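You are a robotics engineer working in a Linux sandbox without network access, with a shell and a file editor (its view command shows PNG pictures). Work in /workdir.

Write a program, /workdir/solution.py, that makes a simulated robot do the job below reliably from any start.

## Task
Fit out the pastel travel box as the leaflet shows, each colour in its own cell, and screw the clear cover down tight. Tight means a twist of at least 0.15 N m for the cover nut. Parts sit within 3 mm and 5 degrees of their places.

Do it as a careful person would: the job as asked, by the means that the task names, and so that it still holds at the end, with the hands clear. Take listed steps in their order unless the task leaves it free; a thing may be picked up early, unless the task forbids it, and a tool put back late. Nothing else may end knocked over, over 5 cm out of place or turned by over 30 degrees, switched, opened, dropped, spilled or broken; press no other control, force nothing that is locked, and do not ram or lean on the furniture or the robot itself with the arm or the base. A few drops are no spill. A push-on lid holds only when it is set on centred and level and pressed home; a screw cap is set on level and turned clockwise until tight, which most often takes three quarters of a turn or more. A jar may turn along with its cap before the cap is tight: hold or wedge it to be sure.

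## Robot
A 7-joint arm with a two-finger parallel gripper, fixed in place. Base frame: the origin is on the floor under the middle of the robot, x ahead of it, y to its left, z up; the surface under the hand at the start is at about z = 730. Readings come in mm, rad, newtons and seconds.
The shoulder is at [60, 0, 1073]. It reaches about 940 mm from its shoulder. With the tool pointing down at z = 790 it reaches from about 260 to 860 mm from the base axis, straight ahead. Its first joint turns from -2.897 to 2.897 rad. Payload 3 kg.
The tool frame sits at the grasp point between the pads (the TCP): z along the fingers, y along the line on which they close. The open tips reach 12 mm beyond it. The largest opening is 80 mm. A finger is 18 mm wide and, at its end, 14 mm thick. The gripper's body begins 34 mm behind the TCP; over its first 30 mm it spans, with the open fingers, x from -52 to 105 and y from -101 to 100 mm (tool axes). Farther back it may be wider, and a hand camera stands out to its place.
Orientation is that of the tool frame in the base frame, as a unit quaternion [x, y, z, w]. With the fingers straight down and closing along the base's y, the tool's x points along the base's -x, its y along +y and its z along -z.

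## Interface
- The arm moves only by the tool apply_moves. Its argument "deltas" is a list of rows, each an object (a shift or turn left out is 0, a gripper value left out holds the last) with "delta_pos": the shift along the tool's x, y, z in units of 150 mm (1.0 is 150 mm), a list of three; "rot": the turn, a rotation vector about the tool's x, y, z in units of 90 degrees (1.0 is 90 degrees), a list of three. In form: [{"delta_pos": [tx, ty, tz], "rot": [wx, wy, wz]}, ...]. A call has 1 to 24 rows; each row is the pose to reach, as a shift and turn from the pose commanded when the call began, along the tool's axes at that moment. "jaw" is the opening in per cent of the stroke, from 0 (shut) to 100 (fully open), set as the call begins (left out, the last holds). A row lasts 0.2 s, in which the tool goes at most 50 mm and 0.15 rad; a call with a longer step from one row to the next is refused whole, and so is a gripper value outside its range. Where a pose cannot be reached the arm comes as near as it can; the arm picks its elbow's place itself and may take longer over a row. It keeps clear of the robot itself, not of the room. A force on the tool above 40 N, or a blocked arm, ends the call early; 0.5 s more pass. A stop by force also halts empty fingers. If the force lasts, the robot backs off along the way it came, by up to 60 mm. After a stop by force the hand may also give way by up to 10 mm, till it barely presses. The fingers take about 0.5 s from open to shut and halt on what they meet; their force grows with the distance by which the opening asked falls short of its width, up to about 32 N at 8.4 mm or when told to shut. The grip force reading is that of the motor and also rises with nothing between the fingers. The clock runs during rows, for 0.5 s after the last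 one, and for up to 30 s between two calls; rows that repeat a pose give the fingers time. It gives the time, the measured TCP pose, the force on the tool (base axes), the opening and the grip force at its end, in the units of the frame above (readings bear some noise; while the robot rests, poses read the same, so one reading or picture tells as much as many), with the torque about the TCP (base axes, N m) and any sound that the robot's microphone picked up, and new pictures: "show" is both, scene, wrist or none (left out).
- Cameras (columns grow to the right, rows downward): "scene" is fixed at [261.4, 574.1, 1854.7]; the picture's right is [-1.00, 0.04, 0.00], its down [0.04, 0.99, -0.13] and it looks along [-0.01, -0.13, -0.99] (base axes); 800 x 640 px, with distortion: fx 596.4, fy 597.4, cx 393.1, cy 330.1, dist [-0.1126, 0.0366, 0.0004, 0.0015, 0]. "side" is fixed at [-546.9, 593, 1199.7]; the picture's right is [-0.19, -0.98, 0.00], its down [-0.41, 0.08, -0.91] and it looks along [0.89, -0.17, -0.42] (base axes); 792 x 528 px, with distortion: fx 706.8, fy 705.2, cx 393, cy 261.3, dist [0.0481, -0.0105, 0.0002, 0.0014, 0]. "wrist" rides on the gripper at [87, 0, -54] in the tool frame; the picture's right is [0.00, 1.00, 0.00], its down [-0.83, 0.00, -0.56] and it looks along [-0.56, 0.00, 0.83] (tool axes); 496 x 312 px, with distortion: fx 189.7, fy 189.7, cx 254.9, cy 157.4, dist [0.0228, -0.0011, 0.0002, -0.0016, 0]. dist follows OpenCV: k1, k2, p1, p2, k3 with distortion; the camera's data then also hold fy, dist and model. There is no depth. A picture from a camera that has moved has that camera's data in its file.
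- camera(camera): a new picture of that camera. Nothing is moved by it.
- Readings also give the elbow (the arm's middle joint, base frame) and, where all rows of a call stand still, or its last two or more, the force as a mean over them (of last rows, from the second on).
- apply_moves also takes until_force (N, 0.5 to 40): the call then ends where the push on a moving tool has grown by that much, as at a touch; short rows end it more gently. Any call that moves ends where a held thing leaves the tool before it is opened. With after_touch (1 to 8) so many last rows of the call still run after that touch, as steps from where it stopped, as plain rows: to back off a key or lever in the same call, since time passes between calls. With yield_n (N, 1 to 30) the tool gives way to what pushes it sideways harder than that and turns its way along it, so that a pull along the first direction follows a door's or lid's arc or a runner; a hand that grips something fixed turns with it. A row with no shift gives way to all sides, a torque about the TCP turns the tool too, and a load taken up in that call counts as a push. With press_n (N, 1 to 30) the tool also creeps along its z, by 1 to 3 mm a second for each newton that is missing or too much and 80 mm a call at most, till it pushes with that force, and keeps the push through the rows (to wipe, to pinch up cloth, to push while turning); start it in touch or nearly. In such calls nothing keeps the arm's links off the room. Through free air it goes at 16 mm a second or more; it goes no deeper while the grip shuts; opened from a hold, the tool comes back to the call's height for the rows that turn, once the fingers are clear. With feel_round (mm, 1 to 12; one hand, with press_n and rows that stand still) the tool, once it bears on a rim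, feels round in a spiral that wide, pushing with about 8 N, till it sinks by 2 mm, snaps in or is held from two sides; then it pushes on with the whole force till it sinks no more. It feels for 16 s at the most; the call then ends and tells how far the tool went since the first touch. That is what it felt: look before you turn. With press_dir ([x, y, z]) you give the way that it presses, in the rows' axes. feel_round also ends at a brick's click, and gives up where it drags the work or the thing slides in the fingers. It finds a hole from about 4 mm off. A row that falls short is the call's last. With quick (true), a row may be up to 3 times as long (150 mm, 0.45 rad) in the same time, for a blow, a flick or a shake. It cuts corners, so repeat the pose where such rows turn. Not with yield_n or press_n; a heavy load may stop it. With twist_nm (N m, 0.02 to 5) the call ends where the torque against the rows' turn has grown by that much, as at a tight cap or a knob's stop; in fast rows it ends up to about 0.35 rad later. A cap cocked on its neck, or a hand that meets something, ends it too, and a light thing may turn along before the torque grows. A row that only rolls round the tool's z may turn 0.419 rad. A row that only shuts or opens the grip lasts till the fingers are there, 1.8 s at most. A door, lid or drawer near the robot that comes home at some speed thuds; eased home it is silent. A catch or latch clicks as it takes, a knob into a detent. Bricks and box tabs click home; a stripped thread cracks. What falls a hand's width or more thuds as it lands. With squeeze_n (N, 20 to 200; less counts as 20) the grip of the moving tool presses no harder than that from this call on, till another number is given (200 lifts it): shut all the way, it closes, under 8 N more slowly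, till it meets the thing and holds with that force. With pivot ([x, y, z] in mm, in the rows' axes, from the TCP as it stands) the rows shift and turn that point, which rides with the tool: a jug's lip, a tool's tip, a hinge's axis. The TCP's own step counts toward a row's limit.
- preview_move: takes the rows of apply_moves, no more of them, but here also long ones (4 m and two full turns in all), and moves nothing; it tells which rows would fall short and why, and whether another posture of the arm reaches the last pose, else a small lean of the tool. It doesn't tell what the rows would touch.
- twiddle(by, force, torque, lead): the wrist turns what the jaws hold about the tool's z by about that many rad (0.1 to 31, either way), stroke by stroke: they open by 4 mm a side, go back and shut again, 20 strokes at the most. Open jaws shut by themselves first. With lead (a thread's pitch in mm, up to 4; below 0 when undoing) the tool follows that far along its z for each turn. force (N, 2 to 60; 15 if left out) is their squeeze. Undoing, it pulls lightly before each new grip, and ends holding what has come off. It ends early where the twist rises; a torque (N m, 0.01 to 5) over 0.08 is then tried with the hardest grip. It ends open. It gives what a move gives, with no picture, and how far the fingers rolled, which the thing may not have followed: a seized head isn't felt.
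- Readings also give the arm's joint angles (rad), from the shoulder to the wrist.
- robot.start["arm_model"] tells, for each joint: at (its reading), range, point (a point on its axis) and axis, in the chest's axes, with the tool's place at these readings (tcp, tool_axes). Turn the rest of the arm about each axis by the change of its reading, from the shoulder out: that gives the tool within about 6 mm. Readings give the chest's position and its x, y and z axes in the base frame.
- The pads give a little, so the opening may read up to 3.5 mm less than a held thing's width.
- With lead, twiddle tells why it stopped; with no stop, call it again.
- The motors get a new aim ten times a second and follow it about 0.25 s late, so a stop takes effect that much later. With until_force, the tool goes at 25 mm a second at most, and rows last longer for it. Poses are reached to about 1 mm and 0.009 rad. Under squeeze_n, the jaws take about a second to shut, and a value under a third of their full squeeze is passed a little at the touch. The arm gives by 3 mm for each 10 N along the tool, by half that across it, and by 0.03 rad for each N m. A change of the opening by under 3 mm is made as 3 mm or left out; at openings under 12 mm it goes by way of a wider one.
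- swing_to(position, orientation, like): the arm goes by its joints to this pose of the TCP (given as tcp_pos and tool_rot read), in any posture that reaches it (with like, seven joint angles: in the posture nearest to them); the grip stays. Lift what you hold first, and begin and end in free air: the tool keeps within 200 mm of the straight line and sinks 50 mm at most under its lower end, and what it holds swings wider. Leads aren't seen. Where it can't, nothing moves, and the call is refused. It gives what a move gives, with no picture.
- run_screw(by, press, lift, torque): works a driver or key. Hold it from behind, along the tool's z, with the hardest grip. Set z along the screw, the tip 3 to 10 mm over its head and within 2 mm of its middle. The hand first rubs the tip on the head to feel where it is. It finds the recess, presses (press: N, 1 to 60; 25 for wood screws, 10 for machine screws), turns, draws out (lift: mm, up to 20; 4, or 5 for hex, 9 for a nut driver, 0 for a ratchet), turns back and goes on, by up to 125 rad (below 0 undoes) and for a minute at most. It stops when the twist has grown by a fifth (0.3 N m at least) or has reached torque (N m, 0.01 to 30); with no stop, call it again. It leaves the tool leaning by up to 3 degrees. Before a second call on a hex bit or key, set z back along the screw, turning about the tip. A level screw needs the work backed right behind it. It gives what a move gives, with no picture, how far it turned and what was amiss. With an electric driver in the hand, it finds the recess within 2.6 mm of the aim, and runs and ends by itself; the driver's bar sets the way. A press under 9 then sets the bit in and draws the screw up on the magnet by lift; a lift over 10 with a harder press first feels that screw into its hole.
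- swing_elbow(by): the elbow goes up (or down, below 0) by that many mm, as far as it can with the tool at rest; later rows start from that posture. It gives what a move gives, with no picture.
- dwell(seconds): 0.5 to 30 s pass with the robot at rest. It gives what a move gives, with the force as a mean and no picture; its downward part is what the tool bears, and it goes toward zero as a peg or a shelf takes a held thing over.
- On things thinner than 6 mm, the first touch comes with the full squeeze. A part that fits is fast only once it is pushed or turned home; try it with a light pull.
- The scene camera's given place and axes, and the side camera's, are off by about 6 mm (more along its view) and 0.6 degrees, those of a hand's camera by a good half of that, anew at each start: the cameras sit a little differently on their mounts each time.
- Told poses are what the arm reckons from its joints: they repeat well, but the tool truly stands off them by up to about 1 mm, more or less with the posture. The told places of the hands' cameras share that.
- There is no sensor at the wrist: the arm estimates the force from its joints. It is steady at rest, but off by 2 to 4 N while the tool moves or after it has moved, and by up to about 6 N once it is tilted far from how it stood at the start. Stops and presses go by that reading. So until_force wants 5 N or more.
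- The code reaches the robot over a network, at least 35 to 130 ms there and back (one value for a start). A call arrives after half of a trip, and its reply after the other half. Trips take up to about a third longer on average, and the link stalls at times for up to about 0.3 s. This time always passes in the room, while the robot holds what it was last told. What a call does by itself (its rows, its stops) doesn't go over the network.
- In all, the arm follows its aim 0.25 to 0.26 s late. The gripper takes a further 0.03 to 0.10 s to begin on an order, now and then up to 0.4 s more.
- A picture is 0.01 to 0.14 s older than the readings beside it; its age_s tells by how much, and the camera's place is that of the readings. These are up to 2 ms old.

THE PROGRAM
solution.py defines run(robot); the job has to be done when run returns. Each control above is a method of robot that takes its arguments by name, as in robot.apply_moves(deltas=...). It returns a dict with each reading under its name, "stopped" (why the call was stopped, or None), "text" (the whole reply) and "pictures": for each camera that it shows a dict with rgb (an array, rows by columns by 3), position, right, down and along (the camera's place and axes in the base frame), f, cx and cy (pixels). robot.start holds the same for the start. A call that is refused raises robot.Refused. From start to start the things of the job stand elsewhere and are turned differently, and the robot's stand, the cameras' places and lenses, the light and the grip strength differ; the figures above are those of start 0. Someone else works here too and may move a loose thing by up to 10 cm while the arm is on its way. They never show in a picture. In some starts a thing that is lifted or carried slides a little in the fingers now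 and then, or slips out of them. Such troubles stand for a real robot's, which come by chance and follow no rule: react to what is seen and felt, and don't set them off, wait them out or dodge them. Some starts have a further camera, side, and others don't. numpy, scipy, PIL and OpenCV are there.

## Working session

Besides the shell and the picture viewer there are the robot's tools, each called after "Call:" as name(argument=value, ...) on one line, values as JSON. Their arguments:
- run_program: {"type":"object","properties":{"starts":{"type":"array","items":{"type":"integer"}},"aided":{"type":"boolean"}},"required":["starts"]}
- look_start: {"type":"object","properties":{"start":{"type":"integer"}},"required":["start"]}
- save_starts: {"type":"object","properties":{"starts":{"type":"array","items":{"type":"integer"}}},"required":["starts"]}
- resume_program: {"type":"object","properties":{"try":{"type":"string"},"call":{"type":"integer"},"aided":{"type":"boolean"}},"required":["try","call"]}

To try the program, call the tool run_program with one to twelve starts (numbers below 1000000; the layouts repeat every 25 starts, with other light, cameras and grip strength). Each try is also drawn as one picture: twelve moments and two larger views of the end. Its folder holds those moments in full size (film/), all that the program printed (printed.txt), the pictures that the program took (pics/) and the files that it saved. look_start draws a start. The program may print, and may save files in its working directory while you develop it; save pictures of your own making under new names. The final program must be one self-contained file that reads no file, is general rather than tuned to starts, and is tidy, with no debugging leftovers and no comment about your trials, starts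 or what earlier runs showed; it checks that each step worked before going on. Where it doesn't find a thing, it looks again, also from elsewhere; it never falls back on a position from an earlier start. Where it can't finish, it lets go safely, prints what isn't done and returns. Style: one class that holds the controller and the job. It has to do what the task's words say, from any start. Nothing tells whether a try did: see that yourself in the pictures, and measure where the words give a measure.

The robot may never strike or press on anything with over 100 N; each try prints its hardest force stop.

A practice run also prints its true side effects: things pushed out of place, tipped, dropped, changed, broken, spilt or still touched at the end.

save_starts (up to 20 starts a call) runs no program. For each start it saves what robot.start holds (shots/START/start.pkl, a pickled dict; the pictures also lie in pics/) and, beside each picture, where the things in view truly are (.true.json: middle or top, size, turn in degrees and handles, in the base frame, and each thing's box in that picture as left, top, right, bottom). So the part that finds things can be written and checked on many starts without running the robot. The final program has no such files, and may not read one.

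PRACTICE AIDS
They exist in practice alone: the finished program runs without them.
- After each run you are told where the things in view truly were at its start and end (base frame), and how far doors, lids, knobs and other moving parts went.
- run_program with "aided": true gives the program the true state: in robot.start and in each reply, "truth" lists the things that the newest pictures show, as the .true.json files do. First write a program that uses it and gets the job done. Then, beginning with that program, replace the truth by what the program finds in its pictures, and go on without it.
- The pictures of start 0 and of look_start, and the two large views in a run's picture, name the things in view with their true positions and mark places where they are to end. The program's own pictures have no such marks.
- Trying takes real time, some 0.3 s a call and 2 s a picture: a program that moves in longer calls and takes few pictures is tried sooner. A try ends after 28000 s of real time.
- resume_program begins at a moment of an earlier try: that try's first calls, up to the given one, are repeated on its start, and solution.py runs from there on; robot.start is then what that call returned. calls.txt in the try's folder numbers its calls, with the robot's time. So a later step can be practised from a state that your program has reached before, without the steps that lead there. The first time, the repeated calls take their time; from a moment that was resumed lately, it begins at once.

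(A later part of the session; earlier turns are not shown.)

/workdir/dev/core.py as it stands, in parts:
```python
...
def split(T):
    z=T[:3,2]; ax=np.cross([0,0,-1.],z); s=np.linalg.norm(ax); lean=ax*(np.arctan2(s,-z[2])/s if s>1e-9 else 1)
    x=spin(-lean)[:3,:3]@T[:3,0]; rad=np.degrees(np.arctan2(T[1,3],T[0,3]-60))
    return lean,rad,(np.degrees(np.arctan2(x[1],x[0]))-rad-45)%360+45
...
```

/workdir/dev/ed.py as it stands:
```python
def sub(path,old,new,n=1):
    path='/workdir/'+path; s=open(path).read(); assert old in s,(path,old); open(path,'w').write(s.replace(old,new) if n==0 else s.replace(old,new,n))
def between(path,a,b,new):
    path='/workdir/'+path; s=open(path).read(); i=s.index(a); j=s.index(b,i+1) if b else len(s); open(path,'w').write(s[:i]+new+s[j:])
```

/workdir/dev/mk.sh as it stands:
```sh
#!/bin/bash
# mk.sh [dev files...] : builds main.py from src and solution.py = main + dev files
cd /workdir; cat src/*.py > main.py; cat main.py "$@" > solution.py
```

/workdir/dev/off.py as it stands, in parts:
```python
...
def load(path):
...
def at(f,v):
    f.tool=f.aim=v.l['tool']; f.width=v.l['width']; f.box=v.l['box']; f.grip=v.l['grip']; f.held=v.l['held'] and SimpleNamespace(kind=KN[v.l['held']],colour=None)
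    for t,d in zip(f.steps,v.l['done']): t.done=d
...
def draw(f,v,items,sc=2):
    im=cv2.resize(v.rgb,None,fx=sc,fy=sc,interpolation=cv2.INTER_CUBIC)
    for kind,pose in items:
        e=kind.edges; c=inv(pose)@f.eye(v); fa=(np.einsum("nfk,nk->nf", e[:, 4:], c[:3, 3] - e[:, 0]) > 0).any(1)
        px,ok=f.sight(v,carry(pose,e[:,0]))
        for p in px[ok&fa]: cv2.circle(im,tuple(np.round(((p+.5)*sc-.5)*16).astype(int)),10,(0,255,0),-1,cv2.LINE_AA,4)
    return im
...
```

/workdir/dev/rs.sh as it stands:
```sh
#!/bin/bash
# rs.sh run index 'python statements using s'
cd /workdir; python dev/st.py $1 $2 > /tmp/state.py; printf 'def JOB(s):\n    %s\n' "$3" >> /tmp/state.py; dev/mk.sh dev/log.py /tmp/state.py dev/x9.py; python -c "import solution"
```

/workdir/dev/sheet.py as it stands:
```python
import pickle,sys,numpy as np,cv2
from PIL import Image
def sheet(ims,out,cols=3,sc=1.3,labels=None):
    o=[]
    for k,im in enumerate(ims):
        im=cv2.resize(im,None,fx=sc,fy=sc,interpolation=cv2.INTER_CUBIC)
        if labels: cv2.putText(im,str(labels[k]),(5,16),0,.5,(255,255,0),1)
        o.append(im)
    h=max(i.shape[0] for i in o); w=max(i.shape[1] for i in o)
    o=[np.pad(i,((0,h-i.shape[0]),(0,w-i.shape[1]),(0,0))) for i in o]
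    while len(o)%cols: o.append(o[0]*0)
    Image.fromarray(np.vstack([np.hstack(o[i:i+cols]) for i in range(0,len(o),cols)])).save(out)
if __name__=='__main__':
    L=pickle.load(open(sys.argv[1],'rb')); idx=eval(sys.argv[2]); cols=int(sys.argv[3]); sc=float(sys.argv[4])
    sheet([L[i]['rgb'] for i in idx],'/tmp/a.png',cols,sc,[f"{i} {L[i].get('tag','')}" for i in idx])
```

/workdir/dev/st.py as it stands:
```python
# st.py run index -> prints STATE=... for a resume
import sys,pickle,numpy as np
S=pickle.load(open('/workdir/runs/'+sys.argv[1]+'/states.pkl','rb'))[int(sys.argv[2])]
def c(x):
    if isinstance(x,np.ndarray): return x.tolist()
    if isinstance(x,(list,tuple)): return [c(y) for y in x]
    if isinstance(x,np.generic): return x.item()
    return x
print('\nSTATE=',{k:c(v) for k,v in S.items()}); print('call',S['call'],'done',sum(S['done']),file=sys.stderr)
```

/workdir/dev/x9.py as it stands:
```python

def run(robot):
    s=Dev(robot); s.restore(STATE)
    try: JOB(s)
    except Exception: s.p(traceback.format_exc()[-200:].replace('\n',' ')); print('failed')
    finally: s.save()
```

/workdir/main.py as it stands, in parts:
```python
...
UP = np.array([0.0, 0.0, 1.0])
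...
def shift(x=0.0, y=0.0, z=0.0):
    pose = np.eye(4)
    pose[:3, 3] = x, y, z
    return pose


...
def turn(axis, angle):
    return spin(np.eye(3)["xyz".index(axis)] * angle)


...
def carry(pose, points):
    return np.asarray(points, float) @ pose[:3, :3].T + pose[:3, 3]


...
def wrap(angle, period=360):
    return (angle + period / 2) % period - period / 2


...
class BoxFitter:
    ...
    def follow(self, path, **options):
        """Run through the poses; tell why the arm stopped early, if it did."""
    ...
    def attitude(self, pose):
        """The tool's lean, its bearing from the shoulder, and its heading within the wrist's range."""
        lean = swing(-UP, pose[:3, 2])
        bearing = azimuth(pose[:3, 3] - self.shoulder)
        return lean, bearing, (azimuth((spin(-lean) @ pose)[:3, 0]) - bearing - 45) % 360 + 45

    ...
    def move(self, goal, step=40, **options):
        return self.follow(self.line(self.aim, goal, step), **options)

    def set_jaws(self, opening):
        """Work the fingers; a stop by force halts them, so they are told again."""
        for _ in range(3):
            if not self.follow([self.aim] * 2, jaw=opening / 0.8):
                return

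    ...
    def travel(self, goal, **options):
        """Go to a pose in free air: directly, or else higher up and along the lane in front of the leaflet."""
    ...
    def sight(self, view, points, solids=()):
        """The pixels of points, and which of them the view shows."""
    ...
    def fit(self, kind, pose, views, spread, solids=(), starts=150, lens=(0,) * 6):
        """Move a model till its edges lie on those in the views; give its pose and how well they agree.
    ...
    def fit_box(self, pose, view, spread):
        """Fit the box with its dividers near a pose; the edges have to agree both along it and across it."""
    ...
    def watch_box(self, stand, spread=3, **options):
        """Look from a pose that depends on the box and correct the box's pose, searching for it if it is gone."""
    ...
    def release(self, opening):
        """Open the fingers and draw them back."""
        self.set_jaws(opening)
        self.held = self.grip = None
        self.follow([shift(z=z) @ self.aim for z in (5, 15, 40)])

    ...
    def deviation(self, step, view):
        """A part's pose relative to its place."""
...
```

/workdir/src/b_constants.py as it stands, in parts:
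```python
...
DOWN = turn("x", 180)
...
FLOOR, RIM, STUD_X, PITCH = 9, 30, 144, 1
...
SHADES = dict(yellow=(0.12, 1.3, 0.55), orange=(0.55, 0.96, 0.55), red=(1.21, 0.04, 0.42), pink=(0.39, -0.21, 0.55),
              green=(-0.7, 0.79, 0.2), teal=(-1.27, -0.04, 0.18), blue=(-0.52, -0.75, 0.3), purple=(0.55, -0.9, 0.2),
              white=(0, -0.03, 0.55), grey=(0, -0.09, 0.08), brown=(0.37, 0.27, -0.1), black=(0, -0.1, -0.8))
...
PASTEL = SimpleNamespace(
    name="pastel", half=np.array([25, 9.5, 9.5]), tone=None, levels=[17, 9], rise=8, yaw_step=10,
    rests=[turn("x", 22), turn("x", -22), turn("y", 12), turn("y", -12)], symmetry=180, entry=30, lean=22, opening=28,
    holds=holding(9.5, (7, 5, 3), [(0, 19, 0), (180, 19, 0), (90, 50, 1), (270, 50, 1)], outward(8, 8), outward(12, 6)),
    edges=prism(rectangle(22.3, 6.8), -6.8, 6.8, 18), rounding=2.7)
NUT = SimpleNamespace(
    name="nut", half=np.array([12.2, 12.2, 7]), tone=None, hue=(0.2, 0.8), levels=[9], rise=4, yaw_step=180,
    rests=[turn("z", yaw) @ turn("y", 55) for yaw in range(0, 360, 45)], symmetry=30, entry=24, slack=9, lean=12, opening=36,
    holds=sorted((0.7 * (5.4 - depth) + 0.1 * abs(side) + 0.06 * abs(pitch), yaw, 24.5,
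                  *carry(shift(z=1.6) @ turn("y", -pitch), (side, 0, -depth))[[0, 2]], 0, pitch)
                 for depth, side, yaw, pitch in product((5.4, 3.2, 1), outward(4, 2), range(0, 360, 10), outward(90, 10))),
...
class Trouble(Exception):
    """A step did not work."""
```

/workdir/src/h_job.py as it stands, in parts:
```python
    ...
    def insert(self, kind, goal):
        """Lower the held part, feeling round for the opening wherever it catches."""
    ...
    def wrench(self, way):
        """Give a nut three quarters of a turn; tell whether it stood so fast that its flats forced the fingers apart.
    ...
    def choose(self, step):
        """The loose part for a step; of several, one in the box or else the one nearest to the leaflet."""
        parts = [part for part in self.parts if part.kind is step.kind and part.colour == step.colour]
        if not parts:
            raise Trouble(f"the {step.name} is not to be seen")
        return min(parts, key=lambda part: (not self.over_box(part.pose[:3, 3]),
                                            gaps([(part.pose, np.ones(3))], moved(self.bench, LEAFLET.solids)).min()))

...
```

```bash
cd /workdir && cut -c1-230 runs/037_start18/dbg.txt | grep -v "locate\|grip"
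```

```text
   0  699.0  == 18 nut real 0
   8  708.5    take [381.8 63.3 15.5 | -110.0 p-0.0 r-0.0] gap 3.5 cost 0.0 direct True t 0.1 w 24.5 [-0.1 0.0 8.2 | -110.0 p-0.0 r0.0]
  10  710.7    box [2] [0.5 -0.1 0.0 | 0.0 p0.0 r0.0] 0.64 0.62 
  12  712.0    box [3] [-0.0 -0.0 0.0 | -0.0 p0.0 r0.0] 0.59 0.55 
  13  712.9    goal [144.3 -0.9 48.8 | -80.0 p-0.6 r0.0] off [-0.3 0.1 -19.6 | 0.1 p-0.2 r-0.1]
  14  714.5    STOP [144.3 -0.5 54.9 | -80.1 p-0.4 r0.1] F [ 0.4 -1.1  1. ] w 24.5 stopped in row 5: the force on the tool changed by as much as was asked; the commanded pos  
  18  721.8    box [4] [0.1 0.2 0.0 | -0.0 p0.0 r0.0] 0.56 0.57 
  39  743.7    wrench False [144.0 -0.6 56.2 | 65.8 p0.2 r-0.0] 23.3 23.3 23.3 23.3 23.3 23.3 23.3 23.3 23.3 23.3 23.3 23.3 23.3 23.3 23.3 23.3 23.3 23.3 23.3 j7 -2.9 1.2 F [-1.2  0.3 -0.9]
  45  756.5    box [5] [0.4 0.5 0.0 | 0.1 p0.0 r0.0] 0.55 0.55 
  66  778.5    wrench False [144.1 0.3 54.6 | 65.8 p0.0 r0.0] 23.3 23.3 23.3 23.3 23.3 23.3 23.3 23.3 23.3 23.3 23.3 23.3 23.3 23.3 23.3 23.3 23.3 23.3 23.3 j7 -3.0 1.1 F [-0.8  0.4 -1.2]
  71  790.6    box [6] [1.1 0.5 0.0 | 0.0 p0.0 r0.0] 0.56 0.54 
  92  811.0    wrench False [143.8 -0.2 55.1 | 65.9 p-0.1 r0.1] 23.3 23.3 23.3 23.3 23.3 23.3 23.3 23.3 23.3 23.3 23.3 23.3 23.3 23.3 23.3 23.3 23.3 23.3 23.3 j7 -3.1 1.0 F [-0.8  1.5  0.7]
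  98  823.0    box [7] [0.3 0.5 0.0 | 0.2 p0.0 r0.0] 0.55 0.53 
 119  843.5    wrench False [143.8 -0.1 53.6 | 65.4 p0.2 r0.1] 23.3 23.3 23.3 23.3 23.3 23.3 23.3 23.3 23.3 23.3 23.3 23.3 23.3 23.3 23.3 23.3 23.3 23.3 23.3 j7 -3.2 0.9 F [ 1.8  0.8 -0.8]
 125  855.5    box [8] [0.4 0.6 0.0 | 0.2 p0.0 r0.0] 0.55 0.53 
 146  877.9    wrench False [143.4 -0.0 53.3 | 65.3 p0.2 r-0.0] 23.3 23.3 23.3 23.3 23.3 23.3 23.3 23.3 23.3 23.3 23.3 23.3 23.3 23.3 23.3 23.3 23.3 23.3 23.3 j7 -3.2 0.9 F [-0.7  3.  -1. ]
 151  890.0    box [9] [0.5 0.5 0.0 | 0.1 p0.0 r0.0] 0.54 0.52 
 172  910.6    wrench False [144.1 -0.1 53.0 | 65.0 p0.1 r0.1] 23.3 23.3 23.3 23.3 23.3 23.3 23.3 23.3 23.3 23.3 23.3 23.3 23.3 23.3 23.3 23.3 23.3 23.3 23.3 j7 -3.2 0.9 F [0.8 2.7 1.2]
 178  922.6    box [10] [0.1 0.7 0.0 | 0.2 p0.0 r0.0] 0.54 0.51 
 199  943.1    wrench False [144.5 -0.3 51.6 | 65.0 p0.1 r-0.0] 23.3 23.3 23.3 23.3 23.3 23.3 23.3 23.3 23.3 23.3 23.3 23.3 23.3 23.3 23.3 23.3 23.3 23.3 23.3 j7 -3.3 0.9 F [ 1.2  0.9 -0.6]
 204  954.3    box [11] [1.3 0.2 0.0 | 0.1 p0.0 r0.0] 0.52 0.5 
 225  975.0    wrench False [144.2 -0.4 51.7 | 64.9 p-0.1 r0.2] 23.3 23.3 23.3 23.3 23.3 23.3 23.3 23.3 23.3 23.3 23.3 23.3 23.3 23.3 23.3 23.3 23.3 23.3 23.3 j7 -3.3 0.9 F [-1.2  1.5 -0.6]
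 230  987.0    settle [148.6 5.8 91.0 | 65.8 p0.0 r0.0] [-0.4  0.1 -2. ] [-0.2  0.   0.1] [-0.1  0.4 -0.3  2.2  0.2  0.5 -3.3]
 231  987.0    box [12] [0.7 0.6 0.0 | 0.1 p0.0 r0.0] 0.54 0.52 
 237  993.4    wrench True [144.1 -0.1 50.3 | 64.6 p0.0 r0.2] 23.3 23.3 23.3 24.7 j7 -3.3 -2.7 F [-3.4 -1.3  0. ]
 242  999.1    box [13] [-0.7 -0.0 0.0 | 0.1 p0.0 r0.0] 0.51 0.51 
 242  999.1    inspect 13 [0.2 -0.8 -0.0 | -0.1 p0.0 r0.0] 0.52
 242  999.1  == 19 nut real 304
 250 1010.2    take [186.4 -121.0 15.1 | -110.0 p-0.0 r0.0] gap 3.1 cost 0.0 direct True t 0.1 w 25.0 [0.1 0.0 8.5 | -110.0 p-0.0 r0.0]
 252 1012.8    box [16] [0.3 0.4 0.0 | -0.0 p0.0 r0.0] 0.6 0.59 
 254 1014.1    box [17] [-0.2 -0.4 0.0 | -0.0 p0.0 r0.0] 0.55 0.48 
 255 1015.0    goal [-143.9 -0.6 48.8 | -80.0 p-0.4 r-0.0] off [-0.8 -0.2 -20.2 | 0.0 p-0.3 r0.0]
 256 1016.6    STOP [-143.9 0.1 55.1 | -80.0 p-0.2 r-0.0] F [-0.4 -0.1  2.4] w 25.0 stopped in row 5: the force on the tool changed by as much as was asked; the commanded pos  
 261 1025.0    box [18] [-0.1 0.1 0.0 | 0.1 p0.0 r0.0] 0.55 0.54 
 282 1046.3    wrench False [-144.0 -0.3 55.1 | 96.4 p0.2 r0.1] 24.7 24.7 24.7 24.7 24.7 24.7 24.7 24.7 24.7 24.7 24.7 24.7 24.7 24.7 24.7 24.7 24.7 24.7 24.7 j7 -3.0 1.0 F [-0.4 -1.3 -0.7]
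 287 1058.3    box [19] [-0.4 0.7 0.0 | -0.2 p0.0 r0.0] 0.56 0.55 
 308 1078.8    wrench False [-144.2 -0.2 55.8 | 96.5 p-0.1 r0.1] 24.7 24.7 24.7 24.7 24.7 24.7 24.7 24.7 24.7 24.7 24.7 24.7 24.7 24.7 24.7 24.7 24.7 24.7 24.7 j7 -3.1 1.0 F [-0.9  0.3 -0.2]
 314 1090.8    box [20] [0.4 0.6 0.0 | -0.2 p0.0 r0.0] 0.57 0.57 
 335 1111.2    wrench False [-143.4 0.2 54.3 | 96.5 p0.1 r0.1] 24.7 24.7 24.7 24.7 24.7 24.7 24.2 23.3 23.3 23.3 23.3 23.3 23.3 23.3 23.3 23.3 23.3 23.3 23.3 j7 -3.2 0.9 F [-0.9 -1.   2.1]
 340 1122.5    box [21] [-0.1 0.4 0.0 | -0.2 p0.0 r0.0] 0.57 0.57 
 361 1144.1    wrench False [-144.2 0.0 54.3 | 96.7 p-0.2 r0.2] 23.3 23.3 23.3 23.3 23.3 23.3 23.3 23.3 23.3 23.3 23.3 23.3 23.3 23.3 23.3 23.3 23.3 23.3 23.3 j7 -3.3 0.9 F [-0.7  1.   0.7]
 367 1156.9    box [22] [0.3 0.6 0.0 | -0.2 p0.0 r0.0] 0.57 0.57 
 388 1177.4    wrench False [-144.6 0.5 53.2 | 96.8 p-0.1 r0.1] 23.3 23.3 23.3 23.3 23.3 23.3 23.3 23.3 23.3 23.3 23.3 23.3 23.3 23.3 23.3 23.3 23.3 23.3 23.3 j7 -3.3 0.8 F [ 1.7 -0.3  0.7]
 393 1188.7    box [23] [0.6 0.9 0.0 | -0.3 p0.0 r0.0] 0.57 0.57 
 414 1210.8    wrench False [-143.7 0.5 52.3 | 97.1 p0.1 r0.0] 23.3 23.3 23.3 23.3 23.3 23.3 23.3 23.3 23.3 23.3 23.3 23.3 23.3 23.3 23.3 23.3 23.3 23.3 23.3 j7 -3.3 0.8 F [0.  1.3 0. ]
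 420 1223.9    box [24] [1.1 0.5 0.0 | -0.2 p0.0 r0.0] 0.57 0.57 
 441 1245.9    wrench False [-144.0 0.1 51.3 | 97.2 p-0.0 r0.2] 23.3 23.3 23.3 23.3 23.3 23.3 23.3 23.3 23.3 23.3 23.3 23.3 23.3 23.3 23.3 23.3 23.3 23.3 23.3 j7 -3.3 0.8 F [-1.1 -0.8 -0.3]
 446 1257.9    box [25] [0.5 0.7 0.0 | -0.3 p0.0 r0.0] 0.58 0.57 
 467 1278.8    wrench False [-143.8 0.5 51.4 | 97.3 p-0.2 r0.1] 23.3 23.3 23.3 23.3 23.3 23.3 23.3 23.3 23.3 23.3 23.3 23.3 23.3 23.3 23.3 23.3 23.3 23.3 23.3 j7 -3.4 0.8 F [ 1.1  3.5 -0.4]
 473 1291.0    box [26] [0.4 0.6 0.0 | -0.3 p0.0 r0.0] 0.58 0.57 
 481 1299.4    wrench True [-144.3 0.1 50.1 | 97.4 p0.2 r0.1] 23.3 23.3 23.3 23.3 24.0 25.0 j7 -3.3 -2.2 F [-1.2 -0.6  1.3]
 486 1304.7    box [27] [-0.5 0.8 0.0 | -0.1 p0.0 r0.0] 0.48 0.47 
 486 1304.7    inspect 27 [-0.0 -0.5 -0.1 | 0.1 p0.0 r0.0] 0.55
```

```bash
cd /workdir && python - <<'E'
import sys,pickle; sys.path.insert(0,'dev')
from ed import *
print(pickle.load(open('runs/037_start18/log.pkl','rb'))['start']['arm_model']['range'])
between('src/h_job.py','    def wrench(self, way):','    def choose(self, step):','''    def wrench(self, way):
        """Give a nut three quarters of a turn; tell whether it stood so fast that its flats forced the fingers apart.

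        That takes about twice the twist that counts as tight, and shows more clearly than the arm's torque does.
        """
        self.set_jaws(0)
        narrowest = self.width
        if narrowest < 20:
            raise Trouble("the fingers did not close on the nut")
        for _ in range(18):
            self.follow([self.aim @ shift(z=PITCH * angle / 360) @ turn("z", angle) for angle in (7.5 * way, 15 * way)])
            narrowest = min(narrowest, self.width)
            if self.width > narrowest + 1:
                return True
        self.set_jaws(NUT.opening)
        self.follow([self.aim @ turn("z", -way * angle) for angle in np.linspace(0, 270, 13)])
        return False

    def tighten(self, step):
        """Screw a nut down till it is tight; if it binds before it is down, undo it a little and go on."""
        def over(height):
            bearing = self.attitude(self.box @ step.place @ DOWN)[1]
            return shift(*carry(self.box @ step.place, UP * height)) @ turn("z", bearing + 220 + 135 * way) @ DOWN

        def inspect():
            view = self.watch_box(lambda: over(50), 4, jaw=NUT.opening / 0.8)
            nut, quality = self.fit(NUT, self.box @ step.place @ shift(z=proud), [view], (0.3, 0.3, 3, 0, 0, 0))
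            if quality < 0.3:
                raise Trouble("the nut is not on its stud")
            return max(0, (nut - self.box @ step.place)[2, 3])

        proud, way, fast = 5, 1, False
        for _ in range(8):
            proud = inspect()
            if fast and proud < 1.5:
                return
            way = -1 if fast else 1
            self.travel(over(30))
            self.move(over(proud + 8.5), 5, until_force=8)
            fast = any(self.wrench(way) for _ in range(5 if way > 0 else 1)) and way > 0
            self.release(NUT.opening)
            proud, way = (self.tool - self.box @ step.place)[2, 3] - 48.5, 1
        raise Trouble("the nut does not get tight")

''')
E
dev/rs.sh 031_start13 18 '[s.persist(s.install,t) for t in s.steps[18:]]'
```

```text
[[-2.86234, 2.86234], [-1.72788, 1.72788], [-2.86234, 2.86234], [0.10472, 3.03687], [-2.86234, 2.86234], [-0.57596, 3.12414], [-3.64774, 2.07694]]call 474 done 18
```

```bash
cd /workdir && python - <<'E'
import sys,pickle; sys.path.insert(0,'dev')
from ed import *
between('src/h_job.py','    def tighten(self, step):','    def choose(self, step):','''    def tighten(self, step):
        """Screw a nut down till it is tight; if it binds before it is down, undo it a little and go on."""
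        def over(height, way=1):
            bearing = self.attitude(self.box @ step.place @ DOWN)[1]
            return shift(*carry(self.box @ step.place, UP * height)) @ turn("z", bearing + 220 + 135 * way) @ DOWN

        proud, fast = 5, False
        for _ in range(8):
            view = self.watch_box(lambda: over(50), 4, jaw=NUT.opening / 0.8)
            nut, quality = self.fit(NUT, self.box @ step.place @ shift(z=proud), [view], (0.3, 0.3, 3, 0, 0, 0))
            if quality < 0.3:
                raise Trouble("the nut is not on its stud")
            proud = max(0, (nut - self.box @ step.place)[2, 3])
            if fast and proud < 2.8:
                return
            way, strokes = (-1, 1) if fast else (1, 5)
            self.travel(over(30, way))
            self.move(over(proud + 8.5, way), 5, until_force=8)
            fast = any(self.wrench(way) for _ in range(strokes)) and way > 0
            proud = (self.aim - self.box @ step.place)[2, 3] - 8.5
            self.release(NUT.opening)
        raise Trouble("the nut does not get tight")

''')
E
dev/rs.sh 031_start13 18 '[s.persist(s.install,t) for t in s.steps[18:]]'
```

```text
call 474 done 18
```

Call:
resume_program(try="031_start13", call=474, aided=true)

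```text
start 13: the program ran to its end; ended at 1115 s after 418 calls; force stops 0; side effects: none; picture: runs/038_start13/film.png
truly, at the start (base frame, mm): pastel travel box middle [538.0, 472.0, 764.0], turned -44.0 degrees; short divider middle [388.0, 748.0, 747.0], turned -48.0 degrees; short divider middle [594.0, 596.0, 747.0], turned -44.0 degrees; short divider middle [702.0, 490.0, 747.0], turned -44.0 degrees; long divider middle [452.0, 333.0, 747.0], turned -50.0 degrees; long divider middle [462.0, 393.0, 747.0], turned -44.0 degrees; jumbo pastel middle [198.0, 705.0, 748.0], turned 171.0 degrees; jumbo pastel middle [260.0, 566.0, 748.0], turned -146.0 degrees; jumbo pastel middle [346.0, 643.0, 748.0], turned -73.0 degrees; jumbo pastel middle [191.0, 564.0, 748.0], turned -45.0 degrees; jumbo pastel middle [223.0, 617.0, 748.0], turned 46.0 degrees; jumbo pastel middle [429.0, 762.0, 748.0], turned -59.0 degrees; jumbo pastel middle [289.0, 704.0, 748.0], turned 133.0 degrees; jumbo pastel middle [423.0, 655.0, 748.0], turned -49.0 degrees; jumbo pastel middle [339.0, 569.0, 748.0], turned -40.0 degrees; jumbo pastel middle [272.0, 806.0, 747.0], turned 77.0 degrees
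truly, at the end (base frame, mm): pastel travel box middle [536.0, 477.0, 764.0], turned -44.0 degrees; short divider middle [589.0, 440.0, 755.0], turned -134.0 degrees; short divider middle [543.0, 485.0, 755.0], turned -134.0 degrees; short divider middle [497.0, 530.0, 755.0], turned 46.0 degrees; long divider middle [530.0, 471.0, 755.0], turned -44.0 degrees; long divider middle [556.0, 498.0, 755.0], turned -44.0 degrees; jumbo pastel middle [502.0, 579.0, 756.0], turned 136.0 degrees; jumbo pastel middle [545.0, 536.0, 756.0], turned 136.0 degrees; jumbo pastel middle [592.0, 491.0, 756.0], turned -45.0 degrees; jumbo pastel middle [639.0, 445.0, 756.0], turned -45.0 degrees; jumbo pastel middle [475.0, 551.0, 756.0], turned -45.0 degrees; jumbo pastel middle [522.0, 506.0, 756.0], turned -45.0 degrees; jumbo pastel middle [567.0, 461.0, 756.0], turned 135.0 degrees; jumbo pastel middle [613.0, 417.0, 756.0], turned -45.0 degrees; jumbo pastel middle [449.0, 524.0, 756.0], turned -45.0 degrees; jumbo pastel middle [492.0, 480.0, 756.0], turned -44.0 degrees
```

```bash
cd /workdir && cut -c1-230 runs/038_start13/dbg.txt | grep -v "locate\|grip" | sed 's/\( 23.3\)\{4,\}/ 23.3../'
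```

```text
   0  622.8  == 18 nut real 0
   9  636.4    take [396.3 -48.8 15.5 | -100.0 p-0.0 r-0.0] gap 3.5 cost 0.0 direct True t 0.1 w 24.7 [0.0 0.0 7.7 | -100.0 p-0.0 r0.0]
  11  638.6    box [2] [-0.1 2.1 0.0 | -0.1 p0.0 r0.0] 0.59 0.54 
  13  640.0    box [3] [0.0 -0.8 0.0 | 0.0 p0.0 r0.0] 0.57 0.54 
  14  640.9    goal [144.0 -0.4 48.1 | -70.0 p-0.3 r-0.0] off [0.3 0.4 -19.6 | -0.1 p0.1 r-0.2]
  15  642.5    STOP [144.5 -0.8 54.6 | -69.9 p-0.4 r0.2] F [-0.4 -1.2  0.5] w 24.7 stopped in row 5: the force on the tool changed by as much as was asked; the commanded pos  
  19  649.7    box [4] [-0.6 -0.7 0.0 | 0.1 p0.0 r0.0] 0.58 0.52 
  42  675.6    wrench False [144.2 0.2 55.6 | 72.5 p0.1 r0.2] 24.1 24.1 24.1 24.1 24.1 24.1 23.9 23.9 23.9 23.9 23.9 23.9 23.9 23.9 23.9 23.9 23.9 23.9 23.9 35.9 35.9 j7 -2.9 -3.0 F [-0.3 -0.1  0.6]
  63  700.4    wrench False [143.6 -0.8 55.3 | 73.1 p0.2 r0.1] 23.8 23.8 23.8 23.8 23.8 23.8 23.2 23.2 23.2 23.2 23.2 23.2 23.2 23.2 23.2 23.2 23.2 23.2 23.2 36.1 36.1 j7 -3.0 -2.9 F [-0.9 -0.7  1.1]
  84  723.8    wrench False [144.0 -0.3 55.3 | 73.0 p0.1 r0.0] 23.2 23.2 23.2 23.2 23.2 23.2 23.2 23.2 23.2 23.2 23.2 23.2 23.2 23.2 23.2 23.2 23.2 23.2 23.2 36.1 36.1 j7 -2.9 -3.0 F [-0.5 -1.4  0.2]
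 105  749.4    wrench False [144.0 -0.5 55.1 | 73.2 p0.1 r-0.1] 23.2 23.2 23.2 23.2 23.2 23.2 23.2 23.2 23.2 23.2 23.2 23.2 23.2 23.2 23.2 23.2 23.2 23.2 23.2 36.1 36.1 j7 -3.0 -3.0 F [-0.1 -0.2  0.3]
 126  775.3    wrench False [144.4 0.2 54.9 | 73.2 p0.1 r-0.1] 23.2 23.2 23.2 23.2 23.2 23.2 23.2 23.2 23.2 23.2 23.2 23.2 23.2 23.2 23.2 23.2 23.2 23.2 23.2 36.1 36.1 j7 -3.0 -3.0 F [-0.3 -0.8 -0.4]
 130  779.4    settle [142.9 0.9 91.0 | 72.4 p0.0 r0.0] [-0.6  0.1 -3.9] [ 0.1  0.  -0.1] [ 0.4  0.8  0.2  1.6 -0.2  0.8 -3. ]
 131  779.4    box [5] [-1.2 0.1 0.0 | 0.1 p0.0 r0.0] 0.56 0.47 
 154  805.3    wrench False [143.8 -0.2 51.9 | 72.6 p0.0 r0.0] 23.2 23.2 23.2 23.2 23.2 23.2 23.2 23.2 23.2 23.2 23.2 23.2 23.2 23.2 23.2 23.2 23.2 23.2 23.2 36.1 36.1 j7 -2.9 -2.9 F [ 0.6  0.  -0.1]
 175  831.1    wrench False [143.9 0.3 51.9 | 73.1 p-0.2 r-0.1] 23.2 23.2 23.2 23.2 23.2 23.2 23.2 23.2 23.2 23.2 23.2 23.2 23.2 23.2 23.2 23.2 23.2 23.2 23.2 36.1 36.1 j7 -2.9 -2.9 F [-0.7 -0.6 -0.1]
 196  854.6    wrench False [144.3 -0.3 51.7 | 73.1 p-0.1 r-0.1] 23.2 23.2 23.2 23.2 23.2 23.2 23.2 23.2 23.2 23.2 23.2 23.2 23.2 23.2 23.2 23.2 23.2 23.2 23.2 36.1 36.1 j7 -2.9 -2.9 F [ 0.4  0.1 -0.1]
 201  859.7    wrench True [144.0 0.0 51.7 | 72.9 p0.1 r0.1] 23.2 23.2 23.2 24.1 24.5 j7 -2.9 -2.0 F [-1.9 -0.5  2. ]
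 205  865.5    settle [141.7 1.3 91.0 | 72.5 p0.0 r0.0] [-0.3 -0.6 -2. ] [ 0.  -0.1  0.1] [ 0.4  0.8  0.2  1.6 -0.2  0.8 -2.9]
 206  865.5    box [6] [-1.2 0.6 0.0 | 0.1 p0.0 r0.0] 0.58 0.52 
 208  867.2    box [7] [0.9 0.3 0.0 | -0.0 p0.0 r0.0] 0.48 0.41 
 208  867.2    inspect 7 [0.1 -0.4 0.1 | 0.0 p0.0 r0.0] 0.54
 208  867.2  == 19 nut real 245
 217  885.9    take [407.3 -96.7 14.7 | -102.1 p-0.0 r0.0] gap 2.7 cost 0.4 direct True t 0.1 w 24.7 [-0.1 0.0 8.2 | -100.0 p-0.0 r0.0]
 219  889.8    box [10] [0.2 -2.1 0.0 | -0.0 p0.0 r0.0] 0.6 0.54 
 221  891.1    box [11] [0.2 -0.1 0.0 | 0.0 p0.0 r0.0] 0.53 0.53 
 222  892.1    goal [-144.1 -0.6 48.3 | -70.0 p-0.2 r-0.0] off [-0.7 0.4 -19.4 | 0.3 p-0.2 r-0.0]
 223  893.8    STOP [-144.2 -0.7 54.8 | -70.3 p-0.1 r-0.1] F [-0.1 -1.3  0.7] w 24.7 stopped in row 6: the force on the tool changed by as much as was asked; the commanded pos  
 228  902.6    box [12] [-1.2 -0.3 0.0 | 0.3 p0.0 r0.0] 0.52 0.46 
 251  929.0    wrench False [-144.1 0.1 55.4 | 96.0 p-0.3 r0.0] 24.1 24.1 24.1 24.1 24.1 24.1 23.9 23.9 23.9 23.9 23.2 23.2 23.2 23.2 23.2 23.2 23.2 23.2 23.2 36.1 36.1 j7 -2.8 -2.8 F [0.5 0.1 0.1]
 272  952.6    wrench False [-144.2 -0.2 55.7 | 96.5 p-0.3 r0.0] 23.2 23.2 23.2 23.2 23.2 23.2 23.2 23.2 23.2 23.2 23.2 23.2 23.2 23.2 23.2 23.2 23.2 23.2 23.2 36.1 36.1 j7 -2.8 -2.8 F [ 0.9  0.6 -0.4]
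 293  976.3    wrench False [-143.7 0.1 55.9 | 96.5 p0.2 r0.2] 23.2 23.2 23.2 23.2 23.2 23.2 23.2 23.2 23.2 23.2 23.2 23.2 23.2 23.2 23.2 23.2 23.2 23.2 23.2 36.1 36.1 j7 -2.8 -2.8 F [ 0.3 -1.2 -0.1]
 314  999.6    wrench False [-144.3 -0.2 55.7 | 96.3 p0.2 r-0.1] 23.2 23.2 23.2 23.2 23.2 23.2 23.2 23.2 23.2 23.2 23.2 23.2 23.2 23.2 23.2 23.2 23.2 23.2 23.2 36.1 36.1 j7 -2.8 -2.8 F [ 0.4 -0.9 -0.6]
 335 1023.3    wrench False [-144.6 -0.4 55.9 | 96.8 p0.1 r0.2] 23.2 23.2 23.2 23.2 23.2 23.2 23.2 23.2 23.2 23.2 23.2 23.2 23.2 23.2 23.2 23.2 23.2 23.2 23.2 36.1 36.1 j7 -2.8 -2.8 F [ 0.3 -0.8  0. ]
 339 1027.3    settle [-147.4 -0.5 91.0 | 96.4 p0.0 r0.0] [ 0.4  0.3 -4.1] [ 0.1 -0.2  0. ] [ 0.7  0.8  0.4  1.6 -0.3  0.8 -2.9]
 340 1027.3    box [13] [-1.8 0.3 0.0 | -0.2 p0.0 r0.0] 0.51 0.44 
 363 1053.2    wrench False [-144.3 0.7 51.2 | 96.3 p-0.2 r-0.1] 23.2 23.2 23.2 23.2 23.2 23.2 23.2 23.2 23.2 23.2 23.2 23.2 23.2 23.2 23.2 23.2 23.2 23.2 23.2 36.1 36.1 j7 -2.8 -2.8 F [ 0.2 -0.6  0.7]
 384 1076.7    wrench False [-144.3 -0.6 52.0 | 96.8 p0.2 r-0.1] 23.2 23.2 23.2 23.2 23.2 23.2 23.2 23.2 23.2 23.2 23.2 23.2 23.2 23.2 23.2 23.2 23.2 23.2 23.2 36.1 36.1 j7 -2.8 -2.8 F [ 0.3 -1.5  0.4]
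 405 1100.5    wrench False [-144.0 0.2 51.7 | 96.8 p-0.2 r0.1] 23.2 23.2 23.2 23.2 23.2 23.2 23.2 23.2 23.2 23.2 23.2 23.2 23.2 23.2 23.2 23.2 23.2 23.2 23.2 36.1 36.1 j7 -2.8 -2.8 F [-0.4 -0.5 -0.5]
 411 1106.7    wrench True [-143.5 0.4 52.0 | 96.8 p0.1 r-0.1] 23.2 23.2 23.2 23.2 23.4 24.5 j7 -2.8 -1.7 F [-1.9 -2.5  0. ]
 415 1112.9    settle [-149.2 0.2 91.0 | 96.5 p0.0 r0.0] [-0.2 -0.1 -2.2] [-0.1 -0.1 -0.1] [ 0.7  0.8  0.4  1.6 -0.4  0.8 -2.8]
 416 1112.9    box [14] [-1.9 0.6 0.0 | -0.1 p0.0 r0.0] 0.51 0.43 
 418 1114.7    box [15] [1.3 0.0 0.0 | -0.2 p0.0 r0.0] 0.48 0.4 
 418 1114.7    inspect 15 [1.3 -0.5 -0.0 | 0.3 p-0.0 r0.0] 0.51
```

```bash
cd /workdir && python - <<'E'
import sys,pickle; sys.path.insert(0,'dev')
from ed import *
between('src/h_job.py','        for _ in range(18):\n            self.follow([self.aim @ shift(z=PITCH','    def tighten','''        for _ in range(18):
            self.follow([self.aim @ turn("z", 15 * way)])
            narrowest = min(narrowest, self.width)
            if self.width > narrowest + 1:
                return True
        self.set_jaws(NUT.opening)
        back = [self.aim @ turn("z", -way * angle) for angle in np.linspace(22.5, 270, 12)]
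        self.follow(back + [back[-1] @ shift(z=0.75 * PITCH * way)])
        return False

''')
E
cat > dev/cmp.py <<'E'
import sys,re; sys.path.insert(0,'/workdir/dev')
from off import *
def errs(l):
    T=l['truth'] or []; B=l['box']; D=[carry(inv(B),t['centre']) for t in T if 'div' in t['name']]
    if len(D)<5: return {}
    off=np.mean(D,0); E={}
    for t in T:
        if 'pastel' in t['name'] and 'box' not in t['name']:
            x,y,z=carry(inv(B),t['centre'])-off
            if abs(x)<130 and abs(y)<55 and z<5: E[int((x+128)//64+4*((57-y)//38))]=np.array([wrap(x-32,64),wrap(y,38)])
    return E
R=[]
for p in sorted(glob.glob('/workdir/runs/'+sys.argv[1]+'_*'),key=lambda p:int(p.split('start')[1])):
    L=pickle.load(open(p+'/log.pkl','rb'))['log']; cur=None; V={}
    for l in open(p+'/dbg.txt'):
        w=l.split()
        if len(w)>3 and w[2]=='==' and w[3]!='recover': cur=int(w[3])
        elif len(w)>3 and w[2]=='inspect' and 5<=cur<17:
            m=re.search(r'\[(\S+) (\S+) (\S+) \| (\S+)',l); V[cur-5]=(int(w[3]),np.array([float(x) for x in m.groups()]),float(w[-1]))
    for k,(n,e,q) in V.items():
        Es=[E[k] for l in L[n:] if sum(l['done'])<=17 and k in (E:=errs(l))]
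        if Es:
            R.append([k,*e[:2],*Es[0],*Es[-1]])
            if norm(Es[-1])>1.6 or norm(Es[0]-e[:2])>1.3: print(p[-7:],k,list(SHADES)[k],'vis',e,q,'true',Es[0],Es[-1])
R=np.array(R); np.set_printoptions(precision=2)
print(len(R),'vis mean',R[:,1:3].mean(0),R[:,1:3].std(0),'true',R[:,3:5].mean(0),R[:,3:5].std(0),'diff',(R[:,1:3]-R[:,3:5]).mean(0),(R[:,1:3]-R[:,3:5]).std(0),'later',(R[:,5:7]-R[:,3:5]).std(0))
E
python dev/cmp.py 031
```

```text
start11 3 pink vis [-1.2 -0.3 -0.2 -0. ] 0.56 true [ 0.3 -0.2] [ 0.3 -0.2]
start11 8 white vis [ 1.4 -0.2 -0.2 -0. ] 0.63 true [ 2.2 -1. ] [ 2.1 -0.8]
start13 3 pink vis [-0.4  0.4 -0.3 -0.8] 0.52 true [-0.4  1.5] [-0.1  1.6]
start13 4 green vis [ 0.1 -0.4 -0.1 -0.5] 0.79 true [-0.2 -1.8] [ 0.1 -1.3]
start13 7 purple vis [ 1.3  0.6  0.  -0.8] 0.74 true [2.3 1.3] [1.9 0.7]
start14 3 pink vis [-0.1  0.2 -0.2 -0.5] 0.59 true [1.2 0.1] [1.2 0.1]
start15 9 grey vis [ 1.1  0.2 -0.   0.8] 0.5 true [ 1.1 -1.2] [ 1.1 -1.2]
start19 3 pink vis [-0.2  0.1 -0.2  0.9] 0.57 true [ 1.1 -0.2] [ 1.1 -0.4]
110 vis mean [0.03 0.08] [0.67 0.41] true [ 0.19 -0.09] [0.75 0.56] diff [-0.16  0.17] [0.5  0.47] later [0.24 0.24]
```

```bash
cd /workdir && for f in runs/031_*/dbg.txt runs/023_*/dbg.txt; do grep -E "inspect|drag" $f | grep -B1 -A1 drag | grep -v drag | grep -v '^--' | sed 's/.*\[//; s/p.*\]//' | paste - - ; done
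```

```text
-0.9 -1.8 -0.2 | -0.2  0.54	-1.1 -0.0 -0.3 | 0.1  0.49
-2.5 -0.2 0.1 | 0.1  0.59	1.4 -0.2 -0.2 | -0.0  0.63
-2.1 0.3 -0.0 | 0.1  0.66	0.2 -0.2 -0.2 | 0.2  0.65
2.0 -0.3 0.0 | -0.5  0.68	-0.4 0.6 -0.2 | 0.5  0.57
-4.3 -0.1 0.1 | -0.2  0.53	4.5 0.8 0.0 | -0.3  0.82
0.0 0.2 -0.2 | -0.2  0.74	
1.9 0.1 -0.0 | -0.2  0.69	0.5 -0.2 -0.3 | -0.3  0.65
2.6 0.3 -0.2 | 0.2  0.78	-0.1 0.9 -0.2 | -0.0  0.65
-2.4 -0.3 -0.0 | 0.4  0.56	0.4 0.9 -0.1 | 0.9  0.53
-2.1 -0.2 0.0 | 0.1  0.6	-0.1 0.1 -0.2 | -0.1  0.69
-1.6 7.7 0.0 | -0.2  0.6	-1.5 -5.9 0.1 | 0.2  0.65
1.4 0.1 -0.1 | -0.1  0.54	
-2.2 0.5 -0.0 | -0.4  0.63	1.8 0.8 -0.2 | 0.9  0.62
0.4 0.2 -0.2 | -0.1  0.63	-2.4 0.2 -0.1 | -0.1  0.78
-1.3 -0.1 -0.3 | 0.1  0.59	4.3 -5.6 0.1 | -0.1  0.35
-4.5 5.0 0.1 | -0.3  0.6	-0.1 1.5 -0.1 | -0.3  0.42
4.3 0.0 -0.0 | 0.4  0.5	-4.6 0.5 -0.1 | -0.3  0.76
-1.0 0.4 -0.1 | -0.4  0.75	
-1.7 -0.3 0.0 | -0.4  0.66	-0.3 0.7 -0.1 | 0.4  0.79
```

```bash
cd /workdir && grep -E "inspect.*\[(-2.5 -0.2|-4.3 -0.1|-1.6 7.7|-2.2 0.5|4.3 -5.6|4.3 0.0)" runs/031_*/dbg.txt runs/023_*/dbg.txt | cut -c1-120; cat dev/sheet.py
```

```text
runs/031_start11/dbg.txt: 396  582.6    inspect 104 [-2.5 -0.2 0.1 | 0.1 p-0.0 r0.0] 0.59
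runs/031_start15/dbg.txt: 408  560.0    inspect 112 [-4.3 -0.1 0.1 | -0.2 p-0.0 r0.0] 0.53
runs/031_start17/dbg.txt: 435  592.3    inspect 111 [-1.6 7.7 0.0 | -0.2 p-0.0 r-0.0] 0.6
runs/031_start18/dbg.txt: 219  316.8    inspect 59 [-2.2 0.5 -0.0 | -0.4 p0.0 r-0.0] 0.63
runs/031_start18/dbg.txt: 410  550.7    inspect 107 [4.3 -5.6 0.1 | -0.1 p0.0 r0.0] 0.35
runs/031_start18/dbg.txt: 450  612.1    inspect 114 [4.3 0.0 -0.0 | 0.4 p0.0 r0.0] 0.5
import pickle,sys,numpy as np,cv2
from PIL import Image
def sheet(ims,out,cols=3,sc=1.3,labels=None):
    o=[]
    for k,im in enumerate(ims):
        im=cv2.resize(im,None,fx=sc,fy=sc,interpolation=cv2.INTER_CUBIC)
        if labels: cv2.putText(im,str(labels[k]),(5,16),0,.5,(255,255,0),1)
        o.append(im)
    h=max(i.shape[0] for i in o); w=max(i.shape[1] for i in o)
    o=[np.pad(i,((0,h-i.shape[0]),(0,w-i.shape[1]),(0,0))) for i in o]
    while len(o)%cols: o.append(o[0]*0)
    Image.fromarray(np.vstack([np.hstack(o[i:i+cols]) for i in range(0,len(o),cols)])).save(out)
if __name__=='__main__':
    L=pickle.load(open(sys.argv[1],'rb')); idx=eval(sys.argv[2]); cols=int(sys.argv[3]); sc=float(sys.argv[4])
    sheet([L[i]['rgb'] for i in idx],'/tmp/a.png',cols,sc,[f"{i} {L[i].get('tag','')}" for i in idx])
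```

```bash
cd /workdir && cat > /tmp/v.py <<'E'
import sys; sys.path.insert(0,'/workdir/dev')
from off import *
ims=[];lab=[]
for r,n in ((11,104),(15,112),(17,111),(18,59),(18,107),(18,114)):
    f,V=load(f'031_start{r}'); v=V[n]; at(f,v); st=[s for s in f.steps if not s.done][0]
    f.box,_=f.fit_box(f.box,v,3); e=f.deviation(st,v)
    px,_=f.sight(v,(f.box@st.place)[None,:3,3]); x,y=(px[0]*4).astype(int)
    a=cv2.resize(v.rgb,None,fx=4,fy=4,interpolation=cv2.INTER_CUBIC); b=draw(f,v,[(PASTEL,f.box@st.place@e)],4)
    ims.append(np.vstack([i[y-110:y+110,x-200:x+200] for i in (a,b)])); lab.append(f'{r} {st.colour} {e[:2,3]}')
sheet(ims,'/tmp/a.png',3,1,lab)
E
python /tmp/v.py
```

```text
(no output)
```

View /tmp/a.png

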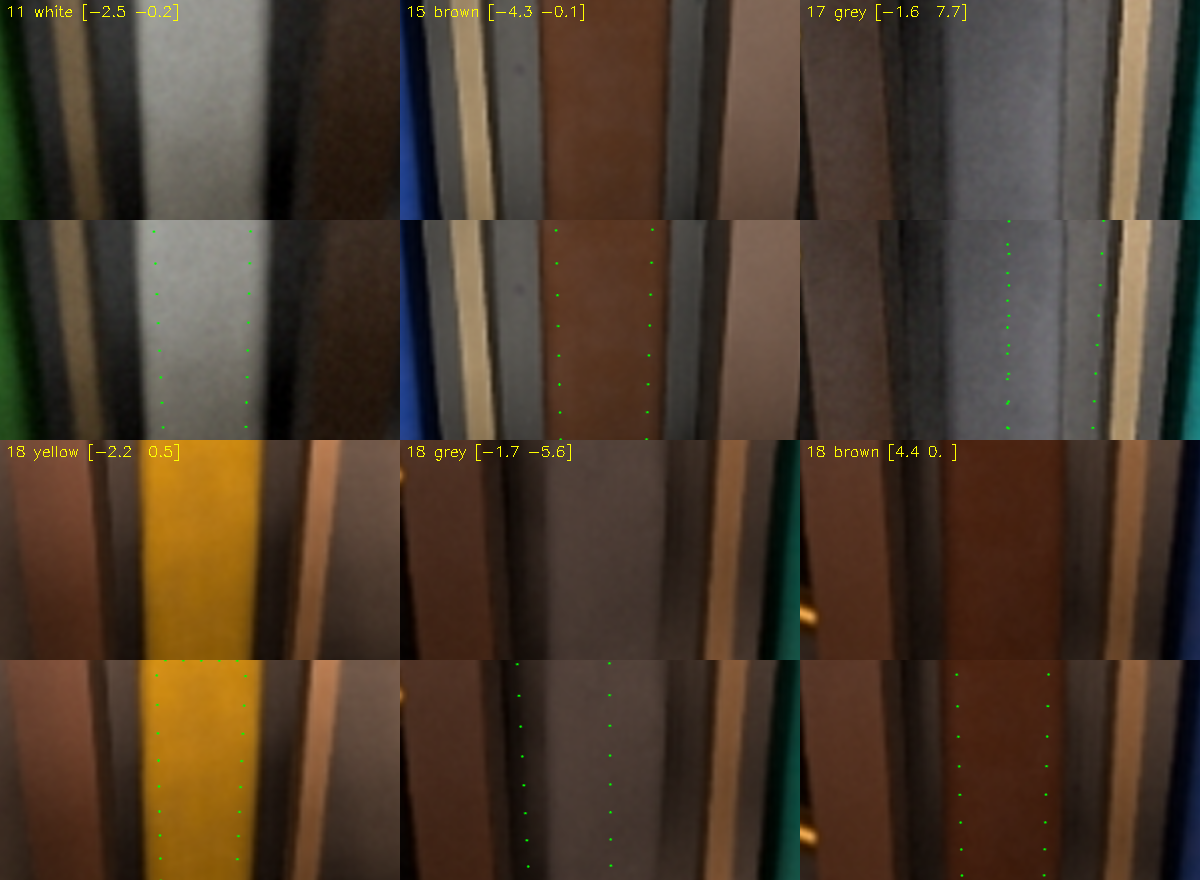

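```bash
cd /workdir && sed -i 's/px\[0\]\*4/px[0]*2/; s/fx=4,fy=4/fx=2,fy=2/; s/e)\],4)/e)],2)/; s/np.vstack(\[i\[y-110:y+110,x-200:x+200\]/np.hstack([i[max(0,y-170):y+170,x-95:x+95]/' /tmp/v.py && python /tmp/v.py
```

```text
(no output)
```

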